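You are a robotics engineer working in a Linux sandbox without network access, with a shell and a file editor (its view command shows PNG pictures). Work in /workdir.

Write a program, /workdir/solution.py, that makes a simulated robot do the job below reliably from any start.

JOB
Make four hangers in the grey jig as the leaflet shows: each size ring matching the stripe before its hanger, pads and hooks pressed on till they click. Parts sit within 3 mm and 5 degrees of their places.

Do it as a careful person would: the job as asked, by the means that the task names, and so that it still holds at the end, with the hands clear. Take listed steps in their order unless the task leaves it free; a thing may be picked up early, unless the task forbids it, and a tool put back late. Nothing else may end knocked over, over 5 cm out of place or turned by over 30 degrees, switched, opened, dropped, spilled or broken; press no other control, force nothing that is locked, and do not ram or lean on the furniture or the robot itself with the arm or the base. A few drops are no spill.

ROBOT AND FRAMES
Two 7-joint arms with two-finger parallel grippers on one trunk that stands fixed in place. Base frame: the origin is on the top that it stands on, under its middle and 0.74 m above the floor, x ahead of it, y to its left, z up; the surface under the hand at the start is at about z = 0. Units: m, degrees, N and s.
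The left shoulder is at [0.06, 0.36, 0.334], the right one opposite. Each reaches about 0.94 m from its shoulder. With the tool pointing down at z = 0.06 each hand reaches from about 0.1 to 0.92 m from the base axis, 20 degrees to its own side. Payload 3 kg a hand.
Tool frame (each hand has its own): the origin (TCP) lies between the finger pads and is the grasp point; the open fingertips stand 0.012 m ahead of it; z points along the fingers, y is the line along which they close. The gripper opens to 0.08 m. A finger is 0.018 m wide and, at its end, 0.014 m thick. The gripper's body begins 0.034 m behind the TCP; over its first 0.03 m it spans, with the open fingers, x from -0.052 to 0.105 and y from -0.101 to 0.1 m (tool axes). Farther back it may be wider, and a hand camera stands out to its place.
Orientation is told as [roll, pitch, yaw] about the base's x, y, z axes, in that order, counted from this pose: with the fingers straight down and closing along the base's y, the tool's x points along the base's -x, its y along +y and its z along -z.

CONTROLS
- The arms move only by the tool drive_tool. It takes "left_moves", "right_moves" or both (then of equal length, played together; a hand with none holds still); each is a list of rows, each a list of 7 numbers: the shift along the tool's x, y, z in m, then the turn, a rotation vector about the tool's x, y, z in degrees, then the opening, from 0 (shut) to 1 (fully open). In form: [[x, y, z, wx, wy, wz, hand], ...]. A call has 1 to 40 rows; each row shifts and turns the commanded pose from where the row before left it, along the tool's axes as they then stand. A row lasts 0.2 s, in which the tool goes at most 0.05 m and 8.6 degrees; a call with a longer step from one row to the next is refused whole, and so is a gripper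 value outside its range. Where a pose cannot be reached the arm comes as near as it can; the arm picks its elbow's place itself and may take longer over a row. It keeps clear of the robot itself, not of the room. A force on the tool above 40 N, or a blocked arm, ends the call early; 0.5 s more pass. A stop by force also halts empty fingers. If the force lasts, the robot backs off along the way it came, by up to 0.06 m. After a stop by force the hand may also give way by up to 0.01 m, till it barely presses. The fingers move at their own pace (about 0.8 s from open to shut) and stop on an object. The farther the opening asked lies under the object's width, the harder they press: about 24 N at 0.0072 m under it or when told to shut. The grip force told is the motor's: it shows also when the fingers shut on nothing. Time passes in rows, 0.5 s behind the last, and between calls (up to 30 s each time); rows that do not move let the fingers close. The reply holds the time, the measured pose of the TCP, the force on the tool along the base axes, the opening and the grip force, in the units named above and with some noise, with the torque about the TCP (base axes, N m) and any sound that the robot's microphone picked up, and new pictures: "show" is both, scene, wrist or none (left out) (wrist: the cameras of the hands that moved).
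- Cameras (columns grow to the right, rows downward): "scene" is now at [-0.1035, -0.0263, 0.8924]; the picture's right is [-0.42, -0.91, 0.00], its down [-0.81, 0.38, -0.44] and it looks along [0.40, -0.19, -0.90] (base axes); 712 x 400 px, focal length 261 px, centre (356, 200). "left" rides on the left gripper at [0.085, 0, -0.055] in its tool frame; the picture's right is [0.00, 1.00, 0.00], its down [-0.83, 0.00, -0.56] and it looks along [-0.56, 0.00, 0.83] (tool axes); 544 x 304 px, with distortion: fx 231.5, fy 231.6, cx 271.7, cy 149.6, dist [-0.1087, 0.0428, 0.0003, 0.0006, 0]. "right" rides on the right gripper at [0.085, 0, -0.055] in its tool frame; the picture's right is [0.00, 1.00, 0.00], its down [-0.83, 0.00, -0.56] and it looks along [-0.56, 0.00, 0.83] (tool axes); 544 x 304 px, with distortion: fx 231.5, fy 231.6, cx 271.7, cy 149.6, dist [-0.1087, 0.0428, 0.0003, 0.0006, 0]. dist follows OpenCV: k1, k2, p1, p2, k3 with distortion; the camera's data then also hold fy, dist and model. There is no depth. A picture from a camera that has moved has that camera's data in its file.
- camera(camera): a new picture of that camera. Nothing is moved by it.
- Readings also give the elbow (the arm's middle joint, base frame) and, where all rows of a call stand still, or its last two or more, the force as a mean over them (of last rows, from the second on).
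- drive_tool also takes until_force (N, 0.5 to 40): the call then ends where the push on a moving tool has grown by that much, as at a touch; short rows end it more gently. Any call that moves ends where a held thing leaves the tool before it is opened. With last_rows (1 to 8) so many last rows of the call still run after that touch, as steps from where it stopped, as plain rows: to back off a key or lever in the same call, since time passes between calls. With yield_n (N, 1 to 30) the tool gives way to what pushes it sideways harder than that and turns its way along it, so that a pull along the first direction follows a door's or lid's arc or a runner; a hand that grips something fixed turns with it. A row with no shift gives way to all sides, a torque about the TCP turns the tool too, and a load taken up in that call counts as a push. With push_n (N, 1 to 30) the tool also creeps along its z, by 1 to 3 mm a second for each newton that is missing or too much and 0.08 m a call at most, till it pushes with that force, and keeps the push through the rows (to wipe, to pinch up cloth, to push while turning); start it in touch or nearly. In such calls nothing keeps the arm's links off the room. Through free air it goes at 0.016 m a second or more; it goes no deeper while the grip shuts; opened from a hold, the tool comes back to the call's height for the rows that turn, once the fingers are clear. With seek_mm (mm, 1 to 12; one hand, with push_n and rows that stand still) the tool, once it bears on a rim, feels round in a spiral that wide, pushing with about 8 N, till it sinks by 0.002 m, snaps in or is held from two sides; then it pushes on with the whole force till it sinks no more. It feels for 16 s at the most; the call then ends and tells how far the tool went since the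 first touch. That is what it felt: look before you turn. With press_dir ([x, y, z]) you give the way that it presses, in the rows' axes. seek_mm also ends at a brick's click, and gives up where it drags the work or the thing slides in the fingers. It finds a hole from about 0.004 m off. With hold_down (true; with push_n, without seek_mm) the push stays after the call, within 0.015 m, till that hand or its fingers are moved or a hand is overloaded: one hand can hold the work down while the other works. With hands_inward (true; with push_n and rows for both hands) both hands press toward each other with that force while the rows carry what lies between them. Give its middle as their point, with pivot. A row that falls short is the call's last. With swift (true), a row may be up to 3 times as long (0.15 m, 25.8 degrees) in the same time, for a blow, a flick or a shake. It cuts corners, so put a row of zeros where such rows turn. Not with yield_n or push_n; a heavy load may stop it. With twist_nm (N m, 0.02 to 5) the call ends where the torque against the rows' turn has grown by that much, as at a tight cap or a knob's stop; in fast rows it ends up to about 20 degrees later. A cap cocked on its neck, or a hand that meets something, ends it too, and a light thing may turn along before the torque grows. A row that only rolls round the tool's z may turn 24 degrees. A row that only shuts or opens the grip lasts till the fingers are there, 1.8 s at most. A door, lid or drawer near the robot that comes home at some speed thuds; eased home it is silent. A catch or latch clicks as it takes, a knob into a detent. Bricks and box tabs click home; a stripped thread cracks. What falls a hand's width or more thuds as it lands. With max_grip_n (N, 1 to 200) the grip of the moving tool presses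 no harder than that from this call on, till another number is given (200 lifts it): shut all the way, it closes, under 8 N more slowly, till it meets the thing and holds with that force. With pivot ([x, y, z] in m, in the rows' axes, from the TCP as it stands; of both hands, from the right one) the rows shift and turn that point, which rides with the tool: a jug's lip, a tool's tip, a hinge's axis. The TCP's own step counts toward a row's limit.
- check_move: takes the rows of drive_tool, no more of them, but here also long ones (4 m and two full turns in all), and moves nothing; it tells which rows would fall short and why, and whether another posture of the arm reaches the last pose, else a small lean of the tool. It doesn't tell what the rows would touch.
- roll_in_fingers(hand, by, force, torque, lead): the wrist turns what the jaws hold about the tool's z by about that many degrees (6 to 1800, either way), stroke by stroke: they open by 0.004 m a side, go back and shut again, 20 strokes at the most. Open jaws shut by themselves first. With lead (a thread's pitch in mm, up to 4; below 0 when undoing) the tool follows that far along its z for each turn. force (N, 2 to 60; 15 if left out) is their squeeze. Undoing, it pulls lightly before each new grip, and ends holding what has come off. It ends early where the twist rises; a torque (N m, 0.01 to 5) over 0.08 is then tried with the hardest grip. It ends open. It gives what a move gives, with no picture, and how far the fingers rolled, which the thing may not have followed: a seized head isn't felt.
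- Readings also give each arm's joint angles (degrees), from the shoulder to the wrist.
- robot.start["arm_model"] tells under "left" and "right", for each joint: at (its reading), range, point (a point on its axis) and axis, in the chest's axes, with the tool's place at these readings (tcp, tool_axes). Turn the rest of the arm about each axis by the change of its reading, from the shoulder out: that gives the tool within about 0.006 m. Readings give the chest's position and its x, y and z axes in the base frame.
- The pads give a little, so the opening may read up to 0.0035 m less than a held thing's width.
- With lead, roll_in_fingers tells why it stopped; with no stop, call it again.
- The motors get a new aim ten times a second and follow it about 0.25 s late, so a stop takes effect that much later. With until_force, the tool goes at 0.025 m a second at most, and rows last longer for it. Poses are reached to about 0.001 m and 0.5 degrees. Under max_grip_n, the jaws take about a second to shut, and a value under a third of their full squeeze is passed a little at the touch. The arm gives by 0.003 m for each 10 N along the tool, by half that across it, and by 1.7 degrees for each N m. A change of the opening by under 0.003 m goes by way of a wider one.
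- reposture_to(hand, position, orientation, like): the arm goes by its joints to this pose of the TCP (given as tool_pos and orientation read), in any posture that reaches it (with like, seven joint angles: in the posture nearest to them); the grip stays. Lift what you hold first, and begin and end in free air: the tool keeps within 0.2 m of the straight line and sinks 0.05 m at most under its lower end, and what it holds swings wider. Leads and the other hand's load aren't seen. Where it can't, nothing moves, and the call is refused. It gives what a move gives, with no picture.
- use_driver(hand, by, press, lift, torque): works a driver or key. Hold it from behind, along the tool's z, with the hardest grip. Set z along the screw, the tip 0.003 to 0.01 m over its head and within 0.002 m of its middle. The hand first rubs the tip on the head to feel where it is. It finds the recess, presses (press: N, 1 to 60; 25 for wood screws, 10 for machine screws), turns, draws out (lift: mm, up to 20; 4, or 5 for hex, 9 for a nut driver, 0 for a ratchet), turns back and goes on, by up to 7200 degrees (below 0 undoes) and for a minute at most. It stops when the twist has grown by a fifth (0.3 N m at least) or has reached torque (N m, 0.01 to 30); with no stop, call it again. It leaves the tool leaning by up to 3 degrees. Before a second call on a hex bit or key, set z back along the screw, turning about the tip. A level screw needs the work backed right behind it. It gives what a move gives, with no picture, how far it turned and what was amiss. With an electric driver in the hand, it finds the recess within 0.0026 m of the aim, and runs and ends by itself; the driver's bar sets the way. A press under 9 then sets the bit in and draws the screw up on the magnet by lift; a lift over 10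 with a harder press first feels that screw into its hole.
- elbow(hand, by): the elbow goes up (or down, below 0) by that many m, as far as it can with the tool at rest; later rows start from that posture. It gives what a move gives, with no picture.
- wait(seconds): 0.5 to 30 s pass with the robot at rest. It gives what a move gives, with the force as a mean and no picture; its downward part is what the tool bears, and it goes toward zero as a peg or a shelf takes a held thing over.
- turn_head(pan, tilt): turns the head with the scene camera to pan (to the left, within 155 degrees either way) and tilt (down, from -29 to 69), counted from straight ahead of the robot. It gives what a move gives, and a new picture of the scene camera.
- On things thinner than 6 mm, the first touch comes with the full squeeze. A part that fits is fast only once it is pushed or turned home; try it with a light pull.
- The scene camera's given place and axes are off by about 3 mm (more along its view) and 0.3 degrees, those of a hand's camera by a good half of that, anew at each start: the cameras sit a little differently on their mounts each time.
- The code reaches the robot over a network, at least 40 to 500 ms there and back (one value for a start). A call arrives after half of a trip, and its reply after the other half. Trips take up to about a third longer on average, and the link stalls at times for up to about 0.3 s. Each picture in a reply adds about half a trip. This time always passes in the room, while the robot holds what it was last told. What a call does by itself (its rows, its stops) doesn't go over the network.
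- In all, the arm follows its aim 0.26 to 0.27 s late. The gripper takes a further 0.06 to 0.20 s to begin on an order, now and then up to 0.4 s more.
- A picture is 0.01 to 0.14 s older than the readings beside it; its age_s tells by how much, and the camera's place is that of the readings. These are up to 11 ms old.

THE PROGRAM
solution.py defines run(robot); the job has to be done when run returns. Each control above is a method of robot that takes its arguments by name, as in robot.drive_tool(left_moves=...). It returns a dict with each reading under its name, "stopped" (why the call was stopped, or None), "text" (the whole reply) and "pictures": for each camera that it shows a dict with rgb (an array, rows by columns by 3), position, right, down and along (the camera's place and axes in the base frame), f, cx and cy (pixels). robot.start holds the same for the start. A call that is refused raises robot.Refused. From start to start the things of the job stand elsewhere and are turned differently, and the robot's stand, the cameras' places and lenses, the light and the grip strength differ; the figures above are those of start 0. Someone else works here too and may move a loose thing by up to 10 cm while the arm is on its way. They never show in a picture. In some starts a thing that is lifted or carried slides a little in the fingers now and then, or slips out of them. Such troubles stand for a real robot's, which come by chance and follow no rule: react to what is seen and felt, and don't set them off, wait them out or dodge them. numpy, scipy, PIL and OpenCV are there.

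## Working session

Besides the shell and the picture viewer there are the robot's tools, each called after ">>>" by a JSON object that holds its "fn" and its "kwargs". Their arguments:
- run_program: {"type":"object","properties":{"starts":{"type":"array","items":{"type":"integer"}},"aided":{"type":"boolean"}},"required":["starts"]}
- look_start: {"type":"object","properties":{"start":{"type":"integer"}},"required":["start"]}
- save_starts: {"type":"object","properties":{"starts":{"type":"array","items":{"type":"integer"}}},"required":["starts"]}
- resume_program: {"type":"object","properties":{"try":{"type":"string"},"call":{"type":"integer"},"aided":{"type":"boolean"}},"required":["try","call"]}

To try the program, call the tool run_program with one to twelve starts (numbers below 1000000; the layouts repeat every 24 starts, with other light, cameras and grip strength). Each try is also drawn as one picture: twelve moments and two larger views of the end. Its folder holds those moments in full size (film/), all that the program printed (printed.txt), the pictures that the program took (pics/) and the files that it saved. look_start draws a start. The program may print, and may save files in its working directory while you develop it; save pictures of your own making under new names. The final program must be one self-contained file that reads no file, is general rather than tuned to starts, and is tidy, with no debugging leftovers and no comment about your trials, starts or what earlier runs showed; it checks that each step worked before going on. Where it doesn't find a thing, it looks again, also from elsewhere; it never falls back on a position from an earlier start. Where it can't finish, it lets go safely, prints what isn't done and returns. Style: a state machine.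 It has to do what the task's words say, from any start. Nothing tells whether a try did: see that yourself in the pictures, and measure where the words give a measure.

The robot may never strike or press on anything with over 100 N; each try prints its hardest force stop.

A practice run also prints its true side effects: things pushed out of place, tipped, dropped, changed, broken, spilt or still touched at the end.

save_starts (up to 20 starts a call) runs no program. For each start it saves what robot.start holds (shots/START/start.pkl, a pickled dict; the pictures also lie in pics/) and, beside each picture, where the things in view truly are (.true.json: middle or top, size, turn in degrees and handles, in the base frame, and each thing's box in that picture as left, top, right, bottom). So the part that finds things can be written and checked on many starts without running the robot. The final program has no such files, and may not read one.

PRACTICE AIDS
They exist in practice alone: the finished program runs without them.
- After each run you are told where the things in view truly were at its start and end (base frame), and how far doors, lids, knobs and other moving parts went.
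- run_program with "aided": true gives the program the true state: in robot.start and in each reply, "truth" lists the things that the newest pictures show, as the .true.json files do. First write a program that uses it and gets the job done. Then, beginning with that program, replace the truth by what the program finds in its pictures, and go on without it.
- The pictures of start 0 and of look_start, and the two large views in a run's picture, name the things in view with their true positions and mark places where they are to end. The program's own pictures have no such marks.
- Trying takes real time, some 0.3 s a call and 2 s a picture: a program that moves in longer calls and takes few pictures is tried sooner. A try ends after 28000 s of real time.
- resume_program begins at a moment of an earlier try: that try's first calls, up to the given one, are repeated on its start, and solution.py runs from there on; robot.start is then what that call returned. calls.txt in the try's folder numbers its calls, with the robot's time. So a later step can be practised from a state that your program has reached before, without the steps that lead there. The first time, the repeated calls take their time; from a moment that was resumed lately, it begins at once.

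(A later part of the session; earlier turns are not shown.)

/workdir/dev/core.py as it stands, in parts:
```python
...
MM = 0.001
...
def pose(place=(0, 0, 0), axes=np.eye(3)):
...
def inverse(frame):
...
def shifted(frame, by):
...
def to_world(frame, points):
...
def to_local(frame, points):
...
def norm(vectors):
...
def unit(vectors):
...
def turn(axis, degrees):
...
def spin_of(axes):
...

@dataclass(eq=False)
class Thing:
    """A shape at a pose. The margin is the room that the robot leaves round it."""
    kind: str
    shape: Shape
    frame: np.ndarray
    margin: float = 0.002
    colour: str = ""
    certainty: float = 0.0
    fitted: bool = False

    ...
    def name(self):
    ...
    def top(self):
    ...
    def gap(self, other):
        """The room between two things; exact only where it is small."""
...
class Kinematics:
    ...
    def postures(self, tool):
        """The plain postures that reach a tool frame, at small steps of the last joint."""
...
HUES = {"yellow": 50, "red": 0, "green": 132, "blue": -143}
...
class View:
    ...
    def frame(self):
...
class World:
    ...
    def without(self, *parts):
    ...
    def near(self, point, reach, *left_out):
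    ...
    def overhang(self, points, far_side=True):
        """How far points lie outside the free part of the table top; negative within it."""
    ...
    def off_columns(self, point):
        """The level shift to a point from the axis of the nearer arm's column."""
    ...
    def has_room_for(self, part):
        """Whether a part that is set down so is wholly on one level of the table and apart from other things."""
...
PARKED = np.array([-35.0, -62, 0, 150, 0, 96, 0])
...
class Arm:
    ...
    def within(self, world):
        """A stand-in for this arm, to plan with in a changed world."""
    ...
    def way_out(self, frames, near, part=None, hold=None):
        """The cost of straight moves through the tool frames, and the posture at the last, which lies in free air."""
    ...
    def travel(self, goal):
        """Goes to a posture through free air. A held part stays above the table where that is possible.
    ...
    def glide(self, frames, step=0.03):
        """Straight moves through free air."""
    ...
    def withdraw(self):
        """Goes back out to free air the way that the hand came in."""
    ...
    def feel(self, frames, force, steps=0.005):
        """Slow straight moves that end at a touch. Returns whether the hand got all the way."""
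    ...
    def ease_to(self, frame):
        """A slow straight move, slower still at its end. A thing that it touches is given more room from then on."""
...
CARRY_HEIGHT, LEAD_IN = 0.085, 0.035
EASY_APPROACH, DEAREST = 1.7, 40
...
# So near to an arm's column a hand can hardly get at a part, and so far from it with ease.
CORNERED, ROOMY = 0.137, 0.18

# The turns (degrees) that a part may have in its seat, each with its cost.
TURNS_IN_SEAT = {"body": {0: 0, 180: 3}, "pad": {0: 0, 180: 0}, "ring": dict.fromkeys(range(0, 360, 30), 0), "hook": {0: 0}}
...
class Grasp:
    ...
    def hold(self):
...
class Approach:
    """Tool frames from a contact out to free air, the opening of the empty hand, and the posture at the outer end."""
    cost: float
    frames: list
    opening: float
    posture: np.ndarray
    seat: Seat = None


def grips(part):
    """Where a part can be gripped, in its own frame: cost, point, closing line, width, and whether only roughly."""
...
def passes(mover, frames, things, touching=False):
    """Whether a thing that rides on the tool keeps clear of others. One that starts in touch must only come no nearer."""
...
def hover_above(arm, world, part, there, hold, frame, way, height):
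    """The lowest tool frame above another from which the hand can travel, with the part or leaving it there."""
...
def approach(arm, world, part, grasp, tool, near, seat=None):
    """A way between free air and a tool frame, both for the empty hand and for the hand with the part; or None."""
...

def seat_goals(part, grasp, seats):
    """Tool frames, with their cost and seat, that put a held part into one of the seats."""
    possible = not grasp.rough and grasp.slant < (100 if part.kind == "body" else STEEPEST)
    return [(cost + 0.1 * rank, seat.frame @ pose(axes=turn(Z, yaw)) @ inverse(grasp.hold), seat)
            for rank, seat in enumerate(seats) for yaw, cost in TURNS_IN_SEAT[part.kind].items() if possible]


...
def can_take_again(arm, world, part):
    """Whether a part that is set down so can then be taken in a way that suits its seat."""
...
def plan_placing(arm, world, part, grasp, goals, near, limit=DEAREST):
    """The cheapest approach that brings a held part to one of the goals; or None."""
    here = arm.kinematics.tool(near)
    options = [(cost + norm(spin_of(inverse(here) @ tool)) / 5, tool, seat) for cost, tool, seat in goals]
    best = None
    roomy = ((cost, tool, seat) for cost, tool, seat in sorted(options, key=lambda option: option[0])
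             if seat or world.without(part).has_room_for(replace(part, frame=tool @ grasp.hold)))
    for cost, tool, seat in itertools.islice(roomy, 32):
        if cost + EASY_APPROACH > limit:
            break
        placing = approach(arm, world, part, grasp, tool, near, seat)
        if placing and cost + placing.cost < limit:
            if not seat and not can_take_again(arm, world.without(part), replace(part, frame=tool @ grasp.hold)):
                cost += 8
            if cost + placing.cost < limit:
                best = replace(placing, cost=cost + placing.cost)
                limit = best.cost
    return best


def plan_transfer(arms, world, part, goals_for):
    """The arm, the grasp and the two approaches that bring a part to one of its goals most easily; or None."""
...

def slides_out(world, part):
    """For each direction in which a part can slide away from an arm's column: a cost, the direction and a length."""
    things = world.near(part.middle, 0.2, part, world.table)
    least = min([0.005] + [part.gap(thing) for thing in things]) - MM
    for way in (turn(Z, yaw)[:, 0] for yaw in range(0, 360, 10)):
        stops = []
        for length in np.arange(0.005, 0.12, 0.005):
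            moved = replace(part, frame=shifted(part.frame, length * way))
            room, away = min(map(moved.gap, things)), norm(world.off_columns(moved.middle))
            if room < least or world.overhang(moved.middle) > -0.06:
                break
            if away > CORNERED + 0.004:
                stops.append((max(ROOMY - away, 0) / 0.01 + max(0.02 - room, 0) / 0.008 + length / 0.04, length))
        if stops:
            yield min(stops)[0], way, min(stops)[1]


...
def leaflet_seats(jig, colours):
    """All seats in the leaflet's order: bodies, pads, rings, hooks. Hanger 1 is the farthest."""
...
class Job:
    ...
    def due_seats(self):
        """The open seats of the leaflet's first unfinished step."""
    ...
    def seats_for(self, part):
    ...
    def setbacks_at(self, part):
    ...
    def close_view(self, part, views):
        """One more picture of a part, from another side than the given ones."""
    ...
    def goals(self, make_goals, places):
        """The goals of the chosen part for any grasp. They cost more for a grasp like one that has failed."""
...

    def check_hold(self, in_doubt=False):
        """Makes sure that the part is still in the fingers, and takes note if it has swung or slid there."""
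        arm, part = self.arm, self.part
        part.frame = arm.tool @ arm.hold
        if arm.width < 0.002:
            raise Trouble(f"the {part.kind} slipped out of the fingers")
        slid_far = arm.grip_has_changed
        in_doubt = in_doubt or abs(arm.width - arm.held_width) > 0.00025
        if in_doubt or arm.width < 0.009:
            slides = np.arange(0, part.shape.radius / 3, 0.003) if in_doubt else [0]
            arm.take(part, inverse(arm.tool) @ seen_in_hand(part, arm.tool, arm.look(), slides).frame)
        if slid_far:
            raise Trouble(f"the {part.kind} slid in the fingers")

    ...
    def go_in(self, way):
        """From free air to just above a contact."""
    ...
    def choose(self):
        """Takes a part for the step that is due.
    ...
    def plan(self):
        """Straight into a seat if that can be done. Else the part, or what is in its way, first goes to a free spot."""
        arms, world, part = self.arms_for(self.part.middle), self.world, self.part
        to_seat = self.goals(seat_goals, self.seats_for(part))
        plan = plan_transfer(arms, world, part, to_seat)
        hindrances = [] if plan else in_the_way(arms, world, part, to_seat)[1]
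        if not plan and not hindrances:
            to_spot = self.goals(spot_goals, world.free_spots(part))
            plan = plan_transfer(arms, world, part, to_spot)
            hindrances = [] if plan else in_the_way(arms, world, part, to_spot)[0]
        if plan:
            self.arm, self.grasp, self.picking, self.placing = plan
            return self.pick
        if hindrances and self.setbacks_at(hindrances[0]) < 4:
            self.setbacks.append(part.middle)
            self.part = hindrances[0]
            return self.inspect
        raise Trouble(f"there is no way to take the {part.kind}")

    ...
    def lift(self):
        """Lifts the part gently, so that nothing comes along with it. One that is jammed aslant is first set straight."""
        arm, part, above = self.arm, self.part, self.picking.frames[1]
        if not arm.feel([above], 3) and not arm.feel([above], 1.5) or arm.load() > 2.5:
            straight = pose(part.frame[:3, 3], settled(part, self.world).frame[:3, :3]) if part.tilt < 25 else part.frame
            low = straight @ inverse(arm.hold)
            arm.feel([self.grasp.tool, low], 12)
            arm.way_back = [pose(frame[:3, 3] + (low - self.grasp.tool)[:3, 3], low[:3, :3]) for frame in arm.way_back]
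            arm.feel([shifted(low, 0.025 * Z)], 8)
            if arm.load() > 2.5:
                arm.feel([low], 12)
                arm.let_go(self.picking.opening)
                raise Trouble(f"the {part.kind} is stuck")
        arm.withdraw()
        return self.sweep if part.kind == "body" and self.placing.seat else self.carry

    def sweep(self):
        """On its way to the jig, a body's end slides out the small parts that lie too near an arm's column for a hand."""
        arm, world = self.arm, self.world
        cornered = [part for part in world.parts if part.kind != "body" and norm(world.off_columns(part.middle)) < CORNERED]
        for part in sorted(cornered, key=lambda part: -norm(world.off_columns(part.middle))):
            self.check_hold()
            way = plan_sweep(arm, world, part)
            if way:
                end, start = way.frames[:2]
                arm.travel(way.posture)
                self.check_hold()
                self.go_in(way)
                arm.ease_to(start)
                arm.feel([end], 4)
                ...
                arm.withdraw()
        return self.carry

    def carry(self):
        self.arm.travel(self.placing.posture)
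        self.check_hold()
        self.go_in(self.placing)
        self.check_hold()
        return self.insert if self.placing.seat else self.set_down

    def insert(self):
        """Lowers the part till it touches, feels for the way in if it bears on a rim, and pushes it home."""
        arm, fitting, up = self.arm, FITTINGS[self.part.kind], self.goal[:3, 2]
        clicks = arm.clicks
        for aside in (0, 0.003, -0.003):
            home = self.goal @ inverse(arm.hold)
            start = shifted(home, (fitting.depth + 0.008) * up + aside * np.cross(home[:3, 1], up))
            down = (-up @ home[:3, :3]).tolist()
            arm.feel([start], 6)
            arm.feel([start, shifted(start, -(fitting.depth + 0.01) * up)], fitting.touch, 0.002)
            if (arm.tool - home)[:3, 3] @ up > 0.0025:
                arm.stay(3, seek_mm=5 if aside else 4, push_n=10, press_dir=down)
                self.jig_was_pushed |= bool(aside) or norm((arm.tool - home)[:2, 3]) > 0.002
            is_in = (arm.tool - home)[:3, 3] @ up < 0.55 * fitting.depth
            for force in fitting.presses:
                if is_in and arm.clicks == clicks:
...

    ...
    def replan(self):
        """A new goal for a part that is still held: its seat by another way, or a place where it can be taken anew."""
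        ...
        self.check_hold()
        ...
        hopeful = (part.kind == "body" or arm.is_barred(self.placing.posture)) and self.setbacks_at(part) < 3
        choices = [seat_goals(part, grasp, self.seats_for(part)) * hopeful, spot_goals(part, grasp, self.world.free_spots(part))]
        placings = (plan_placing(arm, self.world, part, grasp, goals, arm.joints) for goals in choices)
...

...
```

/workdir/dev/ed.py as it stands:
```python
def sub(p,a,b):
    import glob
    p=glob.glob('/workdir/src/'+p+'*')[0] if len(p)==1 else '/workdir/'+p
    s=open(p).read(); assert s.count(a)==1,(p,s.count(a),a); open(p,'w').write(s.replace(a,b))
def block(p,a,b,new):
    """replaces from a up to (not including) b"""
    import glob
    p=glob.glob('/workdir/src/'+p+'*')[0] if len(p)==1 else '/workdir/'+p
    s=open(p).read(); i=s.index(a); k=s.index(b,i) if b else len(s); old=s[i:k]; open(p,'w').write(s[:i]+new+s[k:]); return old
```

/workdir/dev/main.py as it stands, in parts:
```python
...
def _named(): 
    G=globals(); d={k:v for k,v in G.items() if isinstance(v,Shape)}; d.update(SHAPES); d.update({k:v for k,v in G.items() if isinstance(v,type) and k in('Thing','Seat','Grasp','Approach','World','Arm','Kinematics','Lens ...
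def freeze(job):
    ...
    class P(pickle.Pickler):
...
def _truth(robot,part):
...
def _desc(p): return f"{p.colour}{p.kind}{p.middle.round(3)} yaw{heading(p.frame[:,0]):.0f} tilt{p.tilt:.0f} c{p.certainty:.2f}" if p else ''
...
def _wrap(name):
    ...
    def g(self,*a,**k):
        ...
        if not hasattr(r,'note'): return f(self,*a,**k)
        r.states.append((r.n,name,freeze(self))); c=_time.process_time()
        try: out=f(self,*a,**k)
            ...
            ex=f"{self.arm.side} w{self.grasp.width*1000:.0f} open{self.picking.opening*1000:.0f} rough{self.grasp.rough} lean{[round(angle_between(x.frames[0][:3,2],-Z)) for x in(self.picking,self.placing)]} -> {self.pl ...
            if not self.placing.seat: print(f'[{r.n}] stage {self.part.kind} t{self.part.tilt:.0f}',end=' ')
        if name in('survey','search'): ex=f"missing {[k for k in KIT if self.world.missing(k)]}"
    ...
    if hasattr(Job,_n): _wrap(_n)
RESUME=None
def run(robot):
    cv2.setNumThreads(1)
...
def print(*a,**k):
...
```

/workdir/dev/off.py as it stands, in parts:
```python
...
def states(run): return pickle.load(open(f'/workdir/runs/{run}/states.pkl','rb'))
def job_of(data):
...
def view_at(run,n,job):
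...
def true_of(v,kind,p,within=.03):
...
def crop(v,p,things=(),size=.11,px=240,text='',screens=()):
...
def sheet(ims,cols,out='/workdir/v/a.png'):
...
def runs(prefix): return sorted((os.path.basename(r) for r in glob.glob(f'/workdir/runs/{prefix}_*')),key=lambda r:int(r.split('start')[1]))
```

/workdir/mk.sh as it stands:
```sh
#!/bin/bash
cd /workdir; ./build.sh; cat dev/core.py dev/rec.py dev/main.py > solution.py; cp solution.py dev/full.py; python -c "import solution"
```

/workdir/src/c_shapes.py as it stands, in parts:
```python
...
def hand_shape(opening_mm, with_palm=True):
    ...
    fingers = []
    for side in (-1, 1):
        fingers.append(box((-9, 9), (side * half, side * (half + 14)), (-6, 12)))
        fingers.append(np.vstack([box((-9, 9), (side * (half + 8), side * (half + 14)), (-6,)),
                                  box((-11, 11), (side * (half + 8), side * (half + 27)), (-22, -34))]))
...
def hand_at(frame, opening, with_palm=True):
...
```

```bash
cd /workdir/dev; export OMP_NUM_THREADS=1 OPENBLAS_NUM_THREADS=1; python - <<'E'
from ed import *
block('n','def slides_out(world, part):',None,'')
sub('n','''@dataclass
class Grasp:''','''@dataclass(eq=False)
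class Stroke:
    """A push on a small part with the side of a body's end: the body's frames at its end, at its start and above that."""
    cost: float
    part: Thing
    frames: list


@dataclass
class Grasp:''')
sub('n','''    seat: Seat = None

''','''    seat: Seat = None
    stroke: Stroke = None

''')
sub('n','''        for side in (-1, 1):
            yield 5,''','''        for side in (-1, 1):
            yield 4, np.array([side * 0.05, 0, 0.0336]), Y, 0.012, False
            yield 5,''')
sub('n','''def seat_goals(part, grasp, seats):''','''def stroke_approach(arm, world, body, grasp, stroke, near):
    """A way from the end of a stroke back to its start and out to free air; or None."""
    frames = [frame @ inverse(grasp.hold) for frame in stroke.frames]
    things = world.near(stroke.part.middle, 0.45, body, stroke.part)
    hand = hand_at(frames[0], grasp.width)
    if not (passes(hand, frames, world.keep_outs) and len(arm.kinematics.postures(frames[0]))):
        return None
    outward = unit(world.off_columns(stroke.part.middle))
    frames.append(hover_above(arm, world, body, stroke.part, grasp.hold, frames[-1], Z + outward, CARRY_HEIGHT))
    if not (frames[-1] is not None and passes(hand, frames, things + world.keep_outs)
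            and passes(replace(body, frame=stroke.frames[-1]), frames[-2:], things)):
        return None
    effort, posture = arm.within(world).way_out(frames, near, body, grasp.hold)
    return None if posture is None else Approach(effort / 3, frames, grasp.width, posture, stroke=stroke)


def slides_out(world, part):
    """For each direction in which a part can slide away from an arm's column: a cost, the direction and a length."""
    things = world.near(part.middle, 0.2, part, world.table)
    least = min([0.005] + [part.gap(thing) for thing in things]) - MM
    for way in (turn(Z, yaw)[:, 0] for yaw in range(0, 360, 10)):
        stops = []
        for length in np.arange(0.005, 0.12, 0.005):
            moved = replace(part, frame=shifted(part.frame, length * way))
            room, away = min(map(moved.gap, things)), norm(world.off_columns(moved.middle))
            if room < least or world.overhang(moved.middle) > -0.06:
                break
            if away > CORNERED + 0.004:
                stops.append((max(ROOMY - away, 0) / 0.01 + max(0.02 - room, 0) / 0.008 + length / 0.04, length))
        if stops:
            yield min(stops)[0], way, min(stops)[1]


def strokes(world, body, part):
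    """The strokes that slide a part out and for which a body has room."""
    things = world.near(part.middle, 0.3, body, part)
    for (cost, way, length), end, tilt in itertools.product(slides_out(world, part), (1, -1), (2, 9, 16)):
        axes = np.column_stack([np.cross(way, Z), way, Z]) @ turn(Y, end * tilt)
        behind = ((to_world(part.frame, part.shape.corners) - part.middle) @ way).min() - body.shape.half[1] - RUN_UP
        start = pose(part.middle + behind * way, axes) @ pose(-end * (106 + 0.7 * tilt) * MM * X)
        start = shifted(start, (0.004 - replace(body, frame=start).bottom) * Z)
        frames = [shifted(start, (length + RUN_UP) * way), start, shifted(start, (part.top[2] + 0.012) * Z)]
        if passes(replace(body, frame=frames[0]), frames, things):
            for yaw in (0, 180):
                yield Stroke(cost + tilt / 12, part, [frame @ pose(axes=turn(Z, yaw)) for frame in frames])


def stroke_goals(body, grasp, pushes):
    """Tool frames, with their cost and stroke, for a body that is held flat between the fingers, far from its pushing end."""
    tools = [(stroke.cost, stroke.frames[1] @ inverse(grasp.hold), stroke) for stroke in pushes]
    return [(cost, tool, stroke) for cost, tool, stroke in tools
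            if abs(grasp.tool[:3, 1] @ body.frame[:3, 1]) > 0.99 and norm(tool[:3, 3] - stroke.part.middle) > 0.145]


def seat_goals(part, grasp, seats):''')
sub('n','''CORNERED, ROOMY = 0.137, 0.18
''','''CORNERED, ROOMY = 0.137, 0.18
RUN_UP = 0.005
''')
block('n','    options = [(cost + norm(spin_of(inverse(here) @ tool)) / 5, tool, seat)','                cost += 8','''    options = [(cost + norm(spin_of(inverse(here) @ tool)) / 5, tool, target) for cost, tool, target in goals]
    best = None
    roomy = ((cost, tool, target) for cost, tool, target in sorted(options, key=lambda option: option[0])
             if target or world.without(part).has_room_for(replace(part, frame=tool @ grasp.hold)))
    for cost, tool, target in itertools.islice(roomy, 32):
        if cost + EASY_APPROACH > limit:
            break
        placing = (stroke_approach(arm, world, part, grasp, target, near) if isinstance(target, Stroke)
                   else approach(arm, world, part, grasp, tool, near, target))
        if placing and cost + placing.cost < limit:
            if not target and not can_take_again(arm, world.without(part), replace(part, frame=tool @ grasp.hold)):
''')
block('z','''        return self.sweep if part.kind == "body"''','    def insert(self):','''        return self.carry

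    def carry(self):
        if self.placing.stroke:
            self.setbacks.append(self.placing.stroke.part.middle)
        self.arm.travel(self.placing.posture)
        self.check_hold()
        self.go_in(self.placing)
        self.check_hold()
        return self.insert if self.placing.seat else self.sweep if self.placing.stroke else self.set_down

    def sweep(self):
        """Slides a cornered part out with the end of the held body."""
        arm, part = self.arm, self.placing.stroke.part
        end, start, _ = (frame @ inverse(arm.hold) for frame in self.placing.stroke.frames)
        arm.ease_to(start)
        arm.feel([end], 4)
        gone = (arm.tool - start)[:3, 3] * (X + Y)
        part.frame = shifted(part.frame, gone - RUN_UP * unit(gone))
        arm.glide([start], 0.01)
        arm.withdraw()
        return self.replan

''')
sub('z','''    def check_hold(self''','''    def due_strokes(self):
        """The strokes by which the chosen part, if it is a body, can slide out parts that lie too near an arm's column."""
        cornered = [part for part in self.world.parts if self.part.kind == "body" and part.kind != "body"
                    and norm(self.world.off_columns(part.middle)) < CORNERED and self.setbacks_at(part) < 3]
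        return [stroke for part in cornered for stroke in strokes(self.world, self.part, part)]

    def check_hold(self''')
sub('z','''        """Straight into a seat if that can be done. Else the part, or what is in its way, first goes to a free spot."""''','''        """Straight into a seat if that can be done. Else the part, or what is in its way, first goes to a free spot.

        On its way to the jig a body frees the parts that no hand could get at.
        """''')
sub('z','''        plan = plan_transfer(arms, world, part, to_seat)
''','''        plan = (plan_transfer(arms, world, part, self.goals(stroke_goals, self.due_strokes()))
                or plan_transfer(arms, world, part, to_seat))
''')
sub('z','''        choices = [seat_goals(part, grasp, self.seats_for(part)) * hopeful, spot''','''        choices = [stroke_goals(part, grasp, self.due_strokes()), seat_goals(part, grasp, self.seats_for(part)) * hopeful,
                   spot''')
E
cd ..; ./mk.sh; cd dev; cat > q15.py <<'E'
from off import *
from dataclasses import replace
R='027_start0 028_start2 029_start28 027_start5 029_start30 029_start31 022_start10 029_start35 022_start12 029_start37 029_start38 022_start16 028_start19 029_start44 028_start21 022_start22 029_start47'.split()
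R=R[int(sys.argv[1])::2] if sys.argv[1] in '01' else sys.argv[1:]
for run in R:
    print(run,end=': '); j=job_of([s for s in states(run) if s[1]=='choose'][0][2]); w=j.world; j.searches=0; T=time.process_time()
    for k in range(9):
        if j.due_seats[0].name[0]!='body': break
        j.choose()
        try:
            while j.plan().__name__!='pick': print('(first',j.part.kind,end=') ')
        except Trouble: print('NOPLAN'); break
        a=j.arm; a.held,a.hold=j.part,j.grasp.hold; a.width=a.held_width=.012
        while j.placing.stroke:
            way=j.placing; p=way.stroke.part; r0=norm(w.off_columns(p.middle)); s=(way.frames[0]-way.frames[1])[:3,3]; p.frame=shifted(p.frame,s-.005*unit(s))
            b=replace(j.part,frame=way.stroke.frames[1]); rb=min(norm(w.off_columns(q)) for q in to_world(b.frame,b.shape.points[::5]))
            print(f'[{k}{a.side[0]} {p.kind}{r0*1e3:.0f}>{norm(w.off_columns(p.middle))*1e3:.0f} L{norm(s)*1e3:.0f} t{b.tilt:.0f} s{j.grasp.slant:.0f} rb{rb*1e3:.0f}]',end=' ',flush=True)
            a.joints=way.posture; a.tool=way.frames[-1]; j.replan()
        j.part.frame=j.goal; a.held=None; a.joints=PARKED.copy()
        if j.placing.seat: j.placing.seat.part=j.part; j.part.fitted=True
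        else: print('STAGE',j.part.kind,end=' ')
    print('LEFT',[(p.kind,round(1e3*norm(w.off_columns(p.middle)))) for p in w.parts if norm(w.off_columns(p.middle))<CORNERED],round(time.process_time()-T))
E
python q15.py 0 > /tmp/o0 2>&1 & python q15.py 1 > /tmp/o1 2>&1; wait; cat /tmp/o0 /tmp/o1
```

```text
027_start0: [0r pad134>175 L120 t2 s12 rb113] [1l pad131>144 L20 t2 s12 rb88] LEFT [] 8
029_start28: LEFT [('pad', 123)] 2
029_start30: [1r ring109>182 L90 t16 s24 rb76] [1r pad111>161 L120 t9 s24 rb95] LEFT [] 8
022_start10: [0r pad116>167 L80 t2 s24 rb80] Traceback (most recent call last):
  File "/workdir/dev/q15.py", line 18, in <module>
    a.joints=way.posture; a.tool=way.frames[-1]; j.replan()
                                                 ~~~~~~~~^^
  File "/workdir/dev/full.py", line 2359, in g
    if not hasattr(r,'note'): return f(self,*a,**k)
                                     ~^^^^^^^^^^^^^
  File "/workdir/dev/full.py", line 2268, in replan
    choices = [stroke_goals(part, grasp, self.due_strokes()), seat_goals(part, grasp, self.seats_for(part)) * hopeful,
                                                              ~~~~~~~~~~^^^^^^^^^^^^^^^^^^^^^^^^^^^^^^^^^^^
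  File "/workdir/dev/full.py", line 1809, in seat_goals
    return [(cost + 0.1 * rank, seat.frame @ pose(axes=turn(Z, yaw)) @ inverse(grasp.hold), seat)
                                ^^^^^^^^^^
AttributeError: 'Seat' object has no attribute 'frame'. Did you mean: 'name'?
028_start2: LEFT [('hook', 130)] 2
027_start5: [0r ring120>145 L30 t9 s24 rb91] LEFT [('hook', 128)] 8
029_start31: [0r ring113>149 L45 t9 s24 rb78] LEFT [] 8
029_start35: [0l ring110>170 L90 t2 s24 rb77] LEFT [] 7
029_start37: [0l ring118>178 L75 t2 s24 rb82] LEFT [] 8
022_start16: [0l ring135>180 L110 t16 s24 rb117] Traceback (most recent call last):
  File "/workdir/dev/q15.py", line 18, in <module>
    a.joints=way.posture; a.tool=way.frames[-1]; j.replan()
                                                 ~~~~~~~~^^
  File "/workdir/dev/full.py", line 2359, in g
    if not hasattr(r,'note'): return f(self,*a,**k)
                                     ~^^^^^^^^^^^^^
  File "/workdir/dev/full.py", line 2268, in replan
    choices = [stroke_goals(part, grasp, self.due_strokes()), seat_goals(part, grasp, self.seats_for(part)) * hopeful,
                                                              ~~~~~~~~~~^^^^^^^^^^^^^^^^^^^^^^^^^^^^^^^^^^^
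  File "/workdir/dev/full.py", line 1809, in seat_goals
    return [(cost + 0.1 * rank, seat.frame @ pose(axes=turn(Z, yaw)) @ inverse(grasp.hold), seat)
                                ^^^^^^^^^^
AttributeError: 'Seat' object has no attribute 'frame'. Did you mean: 'name'?
```

```bash
cd /workdir/dev; export OMP_NUM_THREADS=1 OPENBLAS_NUM_THREADS=1; python - <<'E'
from ed import *
sub('dev/q15.py',"j.searches=0;","j.searches=0; j.seats=leaflet_seats(w.jig.frame,list(HUES)); j.setbacks=[]; j.tried_grasps=[];")
sub('dev/q15.py',"R='027_start0 028_start2 029_start28 027_start5 029_start30 029_start31 022_start10 029_start35 022_start12 029_start37 ","R='022_start10 022_start12 ")
E
python q15.py 0 > /tmp/o0 2>&1 & python q15.py 1 > /tmp/o1 2>&1; wait; cat /tmp/o0 /tmp/o1 | cut -c1-200 | tail -20
```

```text
022_start10: [0r pad116>167 L80 t2 s24 rb80] [0r pad124>147 L115 t9 s24 rb114] LEFT [] 7
029_start38: [0r ring133>142 L15 t2 s12 rb103] [2l pad128>162 L50 t9 s12 rb93] LEFT [] 10
028_start19: [0r pad117>173 L120 t9 s24 rb97] LEFT [] 1
028_start21: [0l pad132>164 L40 t9 s12 rb93] [0l ring115>145 L35 t2 s12 rb86] LEFT [] 8
029_start47: [0r ring111>183 L90 t9 s12 rb78] LEFT [] 4
022_start12: [0l pad127>175 L100 t9 s24 rb103] [0l hook120>141 L30 t2 s24 rb86] LEFT [] 9
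022_start16: [0l ring135>180 L110 t16 s24 rb117] [0l hook132>142 L60 t9 s24 rb115] LEFT [] 7
029_start44: [1l ring121>179 L115 t9 s24 rb98] LEFT [] 8
022_start22: [0l pad121>180 L70 t16 s24 rb83] LEFT [('hook', 126), ('hook', 127)] 15
```

```bash
cd /workdir/dev; export OMP_NUM_THREADS=1 OPENBLAS_NUM_THREADS=1; python - <<'E'
from ed import *
sub('dev/main.py','''        r.states.append((r.n,name,freeze(self)))''','''        if name in('insert','sweep'): r.camera(camera=self.arm.side)
        if name=='choose' and STOP_AT and self.due_seats and self.due_seats[0].name[0]==STOP_AT:
            for p in self.world.parts:
                if norm(self.world.off_columns(p.middle))<.2: self.close_view(p,[]); print(_desc(p),_truth(r,p))
            return self.finish
        r.states.append((r.n,name,freeze(self)))''')
sub('dev/main.py','RESUME=None','RESUME=None\nSTOP_AT="pad"')
E
cd ..; ./mk.sh
```

```text
(no output)
```

>>> {"fn": "run_program", "kwargs": {"starts": [30,47], "aided": true}}

```text
start 30: the program ran to its end; ended at 127 s after 68 calls; force stops 0; side effects: none; picture: runs/030_start30/film.png
truly, at the start (base frame, m): white hanger body middle [0.302, 0.245, 0.051], turned -90.0 degrees; yellow size ring middle [0.231, 0.403, 0.006], turned -44.0 degrees; white hanger body middle [0.346, 0.245, 0.051], turned -90.0 degrees; red size ring middle [0.213, 0.121, 0.011], turned -85.0 degrees; white hanger body middle [0.39, 0.245, 0.051], turned -90.0 degrees; green size ring middle [0.163, 0.395, 0.006], turned 68.0 degrees; white hanger body middle [0.434, 0.245, 0.051], turned -90.0 degrees; blue size ring middle [0.168, 0.045, 0.006], turned -14.0 degrees; grey shoulder pad middle [0.348, -0.369, 0.017], turned 61.0 degrees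; grey shoulder pad middle [0.465, -0.54, 0.009], turned -20.0 degrees; grey shoulder pad middle [0.168, -0.34, 0.009], turned 83.0 degrees; grey shoulder pad middle [0.213, -0.25, 0.012], turned 102.0 degrees; black swivel hook middle [0.174, -0.162, 0.035], turned -72.0 degrees; grey shoulder pad middle [0.444, -0.254, 0.016], turned -8.0 degrees; grey shoulder pad middle [0.362, -0.299, 0.017], turned 92.0 degrees; grey shoulder pad middle [0.42, -0.355, 0.017], turned -3.0 degrees
truly, at the end (base frame, m): white hanger body middle [0.302, 0.245, 0.051], turned -90.0 degrees; yellow size ring middle [0.231, 0.403, 0.006], turned -44.0 degrees; white hanger body middle [0.346, 0.245, 0.051], turned -90.0 degrees; red size ring middle [0.213, 0.121, 0.011], turned -85.0 degrees; white hanger body middle [0.39, 0.245, 0.051], turned -90.0 degrees; green size ring middle [0.163, 0.395, 0.006], turned 68.0 degrees; white hanger body middle [0.419, -0.06, 0.055], turned -90.0 degrees; blue size ring middle [0.168, 0.045, 0.006], turned -14.0 degrees; grey shoulder pad middle [0.348, -0.369, 0.017], turned 61.0 degrees; grey shoulder pad middle [0.465, -0.54, 0.009], turned -20.0 degrees; black swivel hook middle [0.193, -0.402, 0.035], turned -120.0 degrees; grey shoulder pad middle [0.168, -0.34, 0.009], turned 83.0 degrees; grey shoulder pad middle [0.213, -0.25, 0.012], turned 102.0 degrees; black swivel hook middle [0.174, -0.162, 0.035], turned -72.0 degrees; grey shoulder pad middle [0.444, -0.254, 0.016], turned -8.0 degrees; grey shoulder pad middle [0.362, -0.299, 0.017], turned 92.0 degrees
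[68] stage body t0 Traceback (most recent call last):
  File "solution.py", line 2391, in run
    job=Job(robot); job.run(job.find_station)
                    ~~~~~~~^^^^^^^^^^^^^^^^^^
  File "solution.py", line 1940, in run
    state = state()
  File "solution.py", line 2365, in g
    r.states.append((r.n,name,freeze(self))); c=_time.process_time()
                              ~~~~~~^^^^^^
  File "solution.py", line 2343, in freeze
    b=io.BytesIO(); P(b).dump(job); return zlib.compress(b.getvalue())
                    ~~~~~~~~~^^^^^
_pickle.PicklingError: Can't pickle <class '<run_path>.Stroke'>: import of module '<run_path>' failed

calls 68 real 137 cpu 36

start 47: the program ran to its end; ended at 90 s after 47 calls; force stops 0; side effects: none; picture: runs/030_start47/film.png
truly, at the start (base frame, m): white hanger body middle [0.302, 0.245, 0.051], turned -90.0 degrees; yellow size ring middle [0.156, -0.119, 0.006], turned 58.0 degrees; white hanger body middle [0.346, 0.245, 0.051], turned -90.0 degrees; red size ring middle [0.109, 0.195, 0.006], turned -147.0 degrees; white hanger body middle [0.39, 0.245, 0.051], turned -90.0 degrees; green size ring middle [0.367, 0.435, 0.006], turned 39.0 degrees; white hanger body middle [0.434, 0.245, 0.051], turned -90.0 degrees; blue size ring middle [0.086, 0.252, 0.006], turned 80.0 degrees; grey shoulder pad middle [0.453, -0.404, 0.014], turned 165.0 degrees; grey shoulder pad middle [0.312, -0.388, 0.017], turned -152.0 degrees; black swivel hook middle [0.091, -0.051, 0.035], turned 133.0 degrees; grey shoulder pad middle [0.4, -0.567, 0.009], turned 1.0 degrees; grey shoulder pad middle [0.303, -0.564, 0.009], turned -32.0 degrees; black swivel hook middle [0.455, -0.288, 0.035], turned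 -4.0 degrees; grey shoulder pad middle [0.467, -0.539, 0.009], turned 135.0 degrees; grey shoulder pad middle [0.358, -0.5, 0.017], turned -81.0 degrees
truly, at the end (base frame, m): white hanger body middle [0.302, 0.245, 0.051], turned -90.0 degrees; yellow size ring middle [0.156, -0.119, 0.006], turned 58.0 degrees; white hanger body middle [0.346, 0.245, 0.051], turned -90.0 degrees; red size ring middle [0.109, 0.195, 0.006], turned -147.0 degrees; white hanger body middle [0.39, 0.245, 0.051], turned -90.0 degrees; green size ring middle [0.367, 0.435, 0.006], turned 39.0 degrees; white hanger body middle [0.434, 0.245, 0.051], turned -90.0 degrees; blue size ring middle [0.086, 0.252, 0.006], turned 80.0 degrees; grey shoulder pad middle [0.453, -0.404, 0.014], turned 165.0 degrees; grey shoulder pad middle [0.312, -0.388, 0.017], turned -152.0 degrees; black swivel hook middle [0.091, -0.051, 0.035], turned 133.0 degrees; grey shoulder pad middle [0.4, -0.567, 0.009], turned 1.0 degrees; grey shoulder pad middle [0.303, -0.564, 0.009], turned -32.0 degrees; black swivel hook middle [0.455, -0.288, 0.035], turned -4.0 degrees; grey shoulder pad middle [0.467, -0.539, 0.009], turned 135.0 degrees; grey shoulder pad middle [0.358, -0.5, 0.017], turned -81.0 degrees
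[47] stage body t0 Traceback (most recent call last):
  File "solution.py", line 2391, in run
    job=Job(robot); job.run(job.find_station)
                    ~~~~~~~^^^^^^^^^^^^^^^^^^
  File "solution.py", line 1940, in run
    state = state()
  File "solution.py", line 2365, in g
    r.states.append((r.n,name,freeze(self))); c=_time.process_time()
                              ~~~~~~^^^^^^
  File "solution.py", line 2343, in freeze
    b=io.BytesIO(); P(b).dump(job); return zlib.compress(b.getvalue())
                    ~~~~~~~~~^^^^^
_pickle.PicklingError: Can't pickle <class '<run_path>.Stroke'>: import of module '<run_path>' failed

calls 47 real 103 cpu 34
```

```bash
cd /workdir/dev; python - <<'E'
from ed import *
sub('dev/main.py',"'Transfer')","'Stroke')")
sub('dev/main.py',"print(f'[{r.n}] stage {self.part.kind} t{self.part.tilt:.0f}',end=' ')","print(f'[{r.n}] sweep {self.placing.stroke.part.kind}' if self.placing.stroke else f'[{r.n}] stage {self.part.kind} t{self.part.tilt:.0f}',end=' ')")
E
cd ..; ./mk.sh
```

```text
(no output)
```

>>> {"fn": "run_program", "kwargs": {"starts": [30,47], "aided": true}}

```text
start 30: the program ran to its end; ended at 561 s after 323 calls; force stops 0; side effects: none; picture: runs/031_start30/film.png
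truly, at the start (base frame, m): white hanger body middle [0.302, 0.245, 0.051], turned -90.0 degrees; yellow size ring middle [0.231, 0.403, 0.006], turned -44.0 degrees; white hanger body middle [0.346, 0.245, 0.051], turned -90.0 degrees; red size ring middle [0.213, 0.121, 0.011], turned -85.0 degrees; white hanger body middle [0.39, 0.245, 0.051], turned -90.0 degrees; green size ring middle [0.163, 0.395, 0.006], turned 68.0 degrees; white hanger body middle [0.434, 0.245, 0.051], turned -90.0 degrees; blue size ring middle [0.168, 0.045, 0.006], turned -14.0 degrees; grey shoulder pad middle [0.348, -0.369, 0.017], turned 61.0 degrees; grey shoulder pad middle [0.465, -0.54, 0.009], turned -20.0 degrees; grey shoulder pad middle [0.168, -0.34, 0.009], turned 83.0 degrees; grey shoulder pad middle [0.213, -0.25, 0.012], turned 102.0 degrees; black swivel hook middle [0.174, -0.162, 0.035], turned -72.0 degrees; grey shoulder pad middle [0.444, -0.254, 0.016], turned -8.0 degrees; grey shoulder pad middle [0.362, -0.299, 0.017], turned 92.0 degrees; grey shoulder pad middle [0.42, -0.355, 0.017], turned -3.0 degrees
truly, at the end (base frame, m): white hanger body middle [0.363, -0.06, 0.055], turned -90.0 degrees; yellow size ring middle [0.231, 0.403, 0.006], turned -44.0 degrees; white hanger body middle [0.419, -0.06, 0.055], turned -90.0 degrees; red size ring middle [0.211, 0.12, 0.011], turned -83.0 degrees; white hanger body middle [0.251, -0.06, 0.055], turned -90.0 degrees; green size ring middle [0.163, 0.395, 0.006], turned 68.0 degrees; white hanger body middle [0.307, -0.059, 0.055], turned -90.0 degrees; blue size ring middle [0.168, 0.045, 0.006], turned -14.0 degrees; grey shoulder pad middle [0.348, -0.369, 0.017], turned 61.0 degrees; grey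 shoulder pad middle [0.465, -0.54, 0.009], turned -20.0 degrees; black swivel hook middle [0.193, -0.402, 0.035], turned -120.0 degrees; grey shoulder pad middle [0.168, -0.34, 0.009], turned 83.0 degrees; grey shoulder pad middle [0.213, -0.25, 0.012], turned 102.0 degrees; black swivel hook middle [0.174, -0.162, 0.035], turned -72.0 degrees; grey shoulder pad middle [0.444, -0.254, 0.016], turned -8.0 degrees; grey shoulder pad middle [0.362, -0.299, 0.017], turned 92.0 degrees
[127] sweep pad [144] carry: left hand met something [146] sweep pad [150] carry: left hand met something [152] sweep pad [156] carry: left hand met something [158] stage body t9 [171] sweep ring [191] carry: right hand met something [212] sweep ring [233] carry: right hand met something [235] sweep ring [239] carry: right hand met something yellowring[0.231 0.404 0.006] yaw-67 tilt180 c0.74 TRUE d[ 0.3 -0.9  0. ] yaw-44 tilt0
hook[ 0.193 -0.401  0.035] yaw-120 tilt0 c0.62 TRUE d[-0.4 -0.7  0.2] yaw-120 tilt0
pad[ 0.168 -0.34   0.008] yaw-97 tilt0 c0.62 TRUE d[-0.3 -0.3  0.5] yaw83 tilt0
greenring[0.163 0.395 0.006] yaw-100 tilt0 c0.62 TRUE d[ 0.2 -0.3  0. ] yaw68 tilt0
pad[ 0.214 -0.249  0.013] yaw-79 tilt23 c0.57 TRUE d[-1.1 -1.1 -1.2] yaw102 tilt26
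pad[ 0.06  -0.504  0.008] yaw151 tilt0 c0.54 TRUE d[108.1 163.5   0.5] yaw83 tilt0
Not done: pad1, pad1, pad2, pad2, pad3, pad3, pad4, pad4, ring1, ring2, ring3, ring4, hook1, hook2, hook3, hook4
calls 323 real 579 cpu 74

start 47: the program ran to its end; ended at 324 s after 182 calls; force stops 0; side effects: none; picture: runs/031_start47/film.png
truly, at the start (base frame, m): white hanger body middle [0.302, 0.245, 0.051], turned -90.0 degrees; yellow size ring middle [0.156, -0.119, 0.006], turned 58.0 degrees; white hanger body middle [0.346, 0.245, 0.051], turned -90.0 degrees; red size ring middle [0.109, 0.195, 0.006], turned -147.0 degrees; white hanger body middle [0.39, 0.245, 0.051], turned -90.0 degrees; green size ring middle [0.367, 0.435, 0.006], turned 39.0 degrees; white hanger body middle [0.434, 0.245, 0.051], turned -90.0 degrees; blue size ring middle [0.086, 0.252, 0.006], turned 80.0 degrees; grey shoulder pad middle [0.453, -0.404, 0.014], turned 165.0 degrees; grey shoulder pad middle [0.312, -0.388, 0.017], turned -152.0 degrees; black swivel hook middle [0.091, -0.051, 0.035], turned 133.0 degrees; grey shoulder pad middle [0.4, -0.567, 0.009], turned 1.0 degrees; grey shoulder pad middle [0.303, -0.564, 0.009], turned -32.0 degrees; black swivel hook middle [0.455, -0.288, 0.035], turned -4.0 degrees; grey shoulder pad middle [0.467, -0.539, 0.009], turned 135.0 degrees; grey shoulder pad middle [0.358, -0.5, 0.017], turned -81.0 degrees
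truly, at the end (base frame, m): white hanger body middle [0.307, -0.059, 0.055], turned -90.0 degrees; yellow size ring middle [0.156, -0.119, 0.006], turned 58.0 degrees; white hanger body middle [0.419, -0.059, 0.055], turned -90.0 degrees; red size ring middle [0.109, 0.195, 0.006], turned -147.0 degrees; white hanger body middle [0.251, -0.06, 0.055], turned -90.0 degrees; green size ring middle [0.367, 0.435, 0.006], turned 39.0 degrees; white hanger body middle [0.363, -0.06, 0.055], turned -90.0 degrees; blue size ring middle [0.086, 0.252, 0.006], turned 80.0 degrees; grey shoulder pad middle [0.453, -0.404, 0.014], turned 165.0 degrees; grey shoulder pad middle [0.312, -0.388, 0.017], turned -152.0 degrees; black swivel hook middle [0.091, -0.051, 0.035], turned 133.0 degrees; grey shoulder pad middle [0.4, -0.567, 0.009], turned 1.0 degrees; grey shoulder pad middle [0.303, -0.564, 0.009], turned -32.0 degrees; black swivel hook middle [0.455, -0.288, 0.035], turned -4.0 degrees; grey shoulder pad middle [0.467, -0.539, 0.009], turned 135.0 degrees; grey shoulder pad middle [0.358, -0.5, 0.017], turned -81.0 degrees
[47] sweep ring [63] carry: right hand met something [65] sweep ring [69] carry: right hand met something [71] sweep ring [75] carry: right hand met something redring[0.109 0.195 0.006] yaw-163 tilt180 c0.76 TRUE d[-0.3  0.3 -0. ] yaw-147 tilt0
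bluering[0.086 0.252 0.006] yaw-165 tilt0 c0.71 TRUE d[-0.3  0.2 -0. ] yaw80 tilt0
hook[ 0.222 -0.32   0.043] yaw80 tilt0 c0.66 TRUE d[232.9  32.4  -7.8] yaw-4 tilt0
Not done: pad1, pad1, pad2, pad2, pad3, pad3, pad4, pad4, ring1, ring2, ring3, ring4, hook1, hook2, hook3, hook4
calls 182 real 344 cpu 44
```

```bash
cd /workdir; python dev/lg.py 031_start47 54 69 | cut -c1-150; python dev/lg.py 031_start30 141 144 d | cut -c1-150; cd dev; export OMP_NUM_THREADS=1 OPENBLAS_NUM_THREADS=1; python - <<'E'
from off import *
from dataclasses import replace
ims=[]
for run in runs('031'):
    for n,name,d in states(run):
        if name=='insert':
            j=job_of(d); v=view_at(run,n,j); p=replace(j.part,frame=v.tool@j.arm.hold); t=true_of(v,'body',p.middle)
            print(run,n,j.arm.hold[:3,3],t and (1e3*(t['centre']-p.middle)).round(1),t and t['tilt'])
            if abs(to_local(j.part.frame,j.arm.tool[:3,3])[0])>.03: ims.append(crop(v,v.tool[:3,3],[p],.13,330))
sheet(ims[:3],3)
E
```

```text
55 drive r 106.8 [0.3455,0.1943,0.0413] [0.0,-12.1,89.6] [0.5,0.0,-0.3] 0.0218
56 drive r {'max_grip_n': 200} 107.9 [0.3456,0.1945,0.0417] [0.0,-12.1,89.6] [-0.9,-0.5,-0.1] 0.0118
57 drive r 109.9 [0.3453,0.1946,0.0766] [0.0,-12.0,90.1] [-0.7,0.1,0.3] 0.0112
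58 drive r 111.1 [0.347,0.1945,0.1188] [0.0,-12.0,90.1] [0.7,0.3,-0.6] 0.0112
58# lift > carry body[0.346 0.245 0.051] yaw-90 tilt0 c0.70
59 repos r 113.0 [0.2452,0.1382,0.1459] [-0.1,-3.2,149.9] [-0.5,1.2,0.8] 0.0112 off0 [48,15,21,132,-4,34,-79]
60# check_hold > None body[0.201 0.164 0.147] yaw-30 tilt9 c0.70 TRUE d[ 2. -0.8 -14.3] yaw-30 tilt11
61 check r
62 drive r 116.6 [0.2359,0.1744,0.1075] [0.0,-3.2,150.2] [0.3,-0.1,-0.5] 0.0112 13 changed by as much as was asked; the commanded pose now
63 drive r 117.6 [0.2352,0.1748,0.1071] [-0.1,-3.2,150.2] [0.7,-1.1,-0.9] 0.0112 2 changed by as much as was asked; the commanded pose now l
63# TROUBLE carry the right hand met something body[0.201 0.164 0.147] yaw-30 tilt9 c0.70 TRUE d[ 2. -0.8 -14.3] yaw-30 tilt11
64 wait r {'seconds': 2} 120.2 [0.2351,0.1748,0.1071] [0.0,-3.2,150.2] [-0.7,-1.0,-1.4] 0.0112
65 drive r 121.4 [0.2446,0.138,0.1461] [0.1,-2.7,149.9] [0.3,0.3,-0.3] 0.0112
65# check_hold > None body[0.201 0.163 0.13 ] yaw-30 tilt12 c0.70 TRUE d[ 1.8 -0.5 3.2] yaw-30 tilt11
65# replan > carry body[0.201 0.163 0.13 ] yaw-30 tilt12 c0.70 right w12 open21 roughFalse lean[12,2] -> STAGE [0.099 0.115 0.039]
66 repos r 124.0 [0.2127,0.095,0.1813] [-0.1,1.8,130.3] [-0.3,-0.5,-0.3] 0.0112 off1 [19,4,53,140,-8,38,-52]
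66# check_hold > None body[0.181 0.132 0.161] yaw-50 tilt16 c0.70 TRUE d[ 21.7 30.5 -28.1] yaw-30 tilt11
67 check r
68 drive r 127.8 [0.2019,0.1369,0.139] [-0.4,1.6,130.5] [-0.1,-1.6,0.4] 0.0112 15 changed by as much as was asked; the commanded pose now
69 drive r 128.8 [0.2009,0.1383,0.1382] [0.4,1.4,131.0] [-1.4,-1.0,-0.9] 0.0116 2 changed by as much as was asked; the commanded pose now l
69# TROUBLE carry the right hand met something body[0.181 0.132 0.161] yaw-50 tilt16 c0.70 TRUE d[ 21.7 30.5 -28.1] yaw-30 tilt11
141# check_hold > None body[ 0.338 -0.36 0.162] yaw-0 tilt9 c0.67 TRUE d[ 8.4 604.9 -111. ] yaw-90 tilt0
142 check l
143 drive l 211.8 [0.332,-0.3713,0.103] [-0.1,3.1,0.3] [0.9,-1.6,-0.2] 0.0117 20 changed by as much as was asked; the commanded pose now l
144 drive l 213.0 [0.3316,-0.3716,0.1026] [0.1,3.1,0.7] [-0.8,-1.9,0.6] 0.0117 3 changed by as much as was asked; the commanded pose now li
144# TROUBLE carry the left hand met something body[ 0.338 -0.36 0.162] yaw-0 tilt9 c0.67 TRUE d[ 8.4 604.9 -111. ] yaw-90 tilt0
031_start30 198 [-0.032  0.     0.05 ] [ 0.2 -1.   0.4] 0
031_start30 250 [0.032 0.    0.051] [-0.8 -1.4  0.1] 0
031_start30 274 [0.    0.    0.054] [ 0.4 -0.7 -0.2] 1
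031_start30 297 [-0.011  0.     0.058] [ 0.5 -0.3  0. ] 0
031_start47 81 [-0.039 -0.     0.06 ] [-0.4 -2.5  2.4] 1
031_start47 112 [-0.001 -0.     0.057] [ 0.4  1.  -0.6] 0
031_start47 140 [0.    0.    0.055] [-0.4 -0.2  0. ] 0
031_start47 165 [0.022 0.    0.05 ] [ 0.3  1.5 -0.1] 0
```

View /workdir/v/a.png

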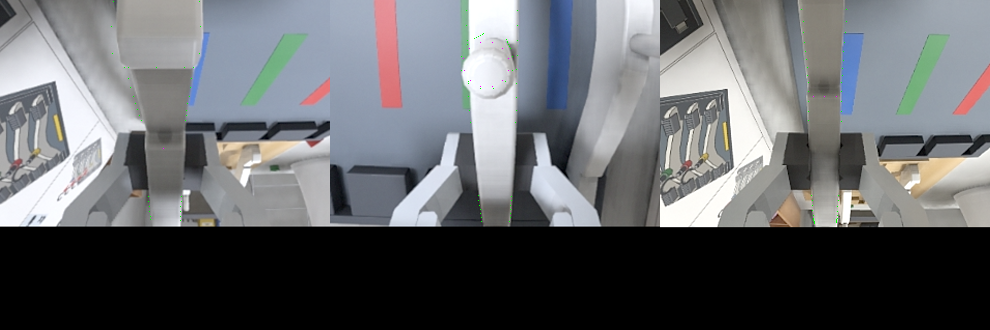

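```bash
cd /workdir/dev; export OMP_NUM_THREADS=1 OPENBLAS_NUM_THREADS=1; python - <<'E'
from off import *
from dataclasses import replace
for run in runs('031'):
    for n,name,d in states(run):
        if name=='recover':
            j=job_of(d); a=j.arm; w=j.world; b=replace(j.part,frame=a.tool@a.hold); P=to_world(b.frame,b.shape.points)
            o=np.array([w.off_columns(q) for q in P]); k=norm(o).argmin()
            T=sorted(w.near(b.middle,.2,j.part),key=b.gap)[:2]; h=hand_at(a.tool,.012); t=min(w.near(b.middle,.3,j.part),key=h.gap)
            print(run,n,'tip',(o[k][:2]*1e3).round(),'r',round(norm(o[k])*1e3),'z',round(P[k,2]*1e3),[(x.kind,round(b.gap(x)*1e3)) for x in T],'hand',t.kind,round(h.gap(t)*1e3),'togo',((j.placing.frames[2]-a.tool)[:3,3]*1e3).round())
E
grep -n "^6[23] " ../runs/031_start47/calls.txt | cut -c1-400; ls ../runs/031_start47/film
```

```text
031_start30 144 tip [96. -8.] r 96 z 61 [('hook', 5), ('board', 20)] hand board 46 togo [-8. -0. -9.]
031_start30 150 tip [96. -6.] r 96 z 59 [('hook', 5), ('board', 20)] hand board 43 togo [-8. -2. -6.]
031_start30 156 tip [95. -7.] r 96 z 58 [('hook', 5), ('board', 20)] hand board 43 togo [-7. -1. -6.]
031_start30 191 tip [90. 27.] r 94 z 64 [('body', 20), ('rack', 20)] hand body 20 togo [-17.  -6. -16.]
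031_start30 233 tip [88. 31.] r 93 z 67 [('ring', 20), ('rack', 20)] hand column 20 togo [-11.  -3. -10.]
031_start30 239 tip [80. 44.] r 92 z 66 [('column', 18), ('ring', 20)] hand column 24 togo [ -9.  -4. -10.]
031_start47 63 tip [ 28. -93.] r 97 z 43 [('ring', 11), ('body', 20)] hand body 20 togo [ -4.  18. -18.]
031_start47 69 tip [ 35. -91.] r 98 z 61 [('jig', 20), ('rack', 20)] hand post 20 togo [ -2.  13. -14.]
031_start47 75 tip [ 39. -91.] r 99 z 61 [('jig', 20), ('rack', 20)] hand post 20 togo [ -3.  13. -14.]
62:62 116.6 s drive_tool
63:63 117.6 s drive_tool
00_0s.png
01_18s.png
02_34s.png
03_82s.png
04_101s.png
05_120s.png
06_135s.png
07_158s.png
08_189s.png
09_226s.png
10_276s.png
11_324s.png
```

```bash
cd /workdir; grep "^6[23] " runs/031_start47/log.txt | cut -c1-400; python - <<'E'
import cv2,numpy as np
a=cv2.imread('/workdir/runs/031_start47/film/05_120s.png'); print(a.shape)
import glob; print(sorted(glob.glob('/workdir/runs/031_start30/film/*'))[4:10])
h,w=a.shape[:2]
cv2.imwrite('/workdir/v/a.png',cv2.resize(a[int(h*.45):,int(w*.2):int(w*.6)],None,fx=3,fy=3,interpolation=cv2.INTER_CUBIC))
E
```

```text
62 drive r {'until_force': 4} 116.6 [0.2359, 0.1744, 0.1075] [0.0, -3.2, 150.2] [0.3, -0.1, -0.5] 0.0112 stopped in row 13 (right hand): the force on the tool changed by as much as was asked; the commanded pose now   
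63 drive r {'until_force': 3} 117.6 [0.2352, 0.1748, 0.1071] [-0.1, -3.2, 150.2] [0.7, -1.1, -0.9] 0.0112 stopped in row 2 (right hand): the force on the tool changed by as much as was asked; the commanded pose now l  
(400, 640, 3)
['/workdir/runs/031_start30/film/04_91s.png', '/workdir/runs/031_start30/film/05_114s.png', '/workdir/runs/031_start30/film/06_185s.png', '/workdir/runs/031_start30/film/07_233s.png', '/workdir/runs/031_start30/film/08_290s.png', '/workdir/runs/031_start30/film/09_369s.png']
```

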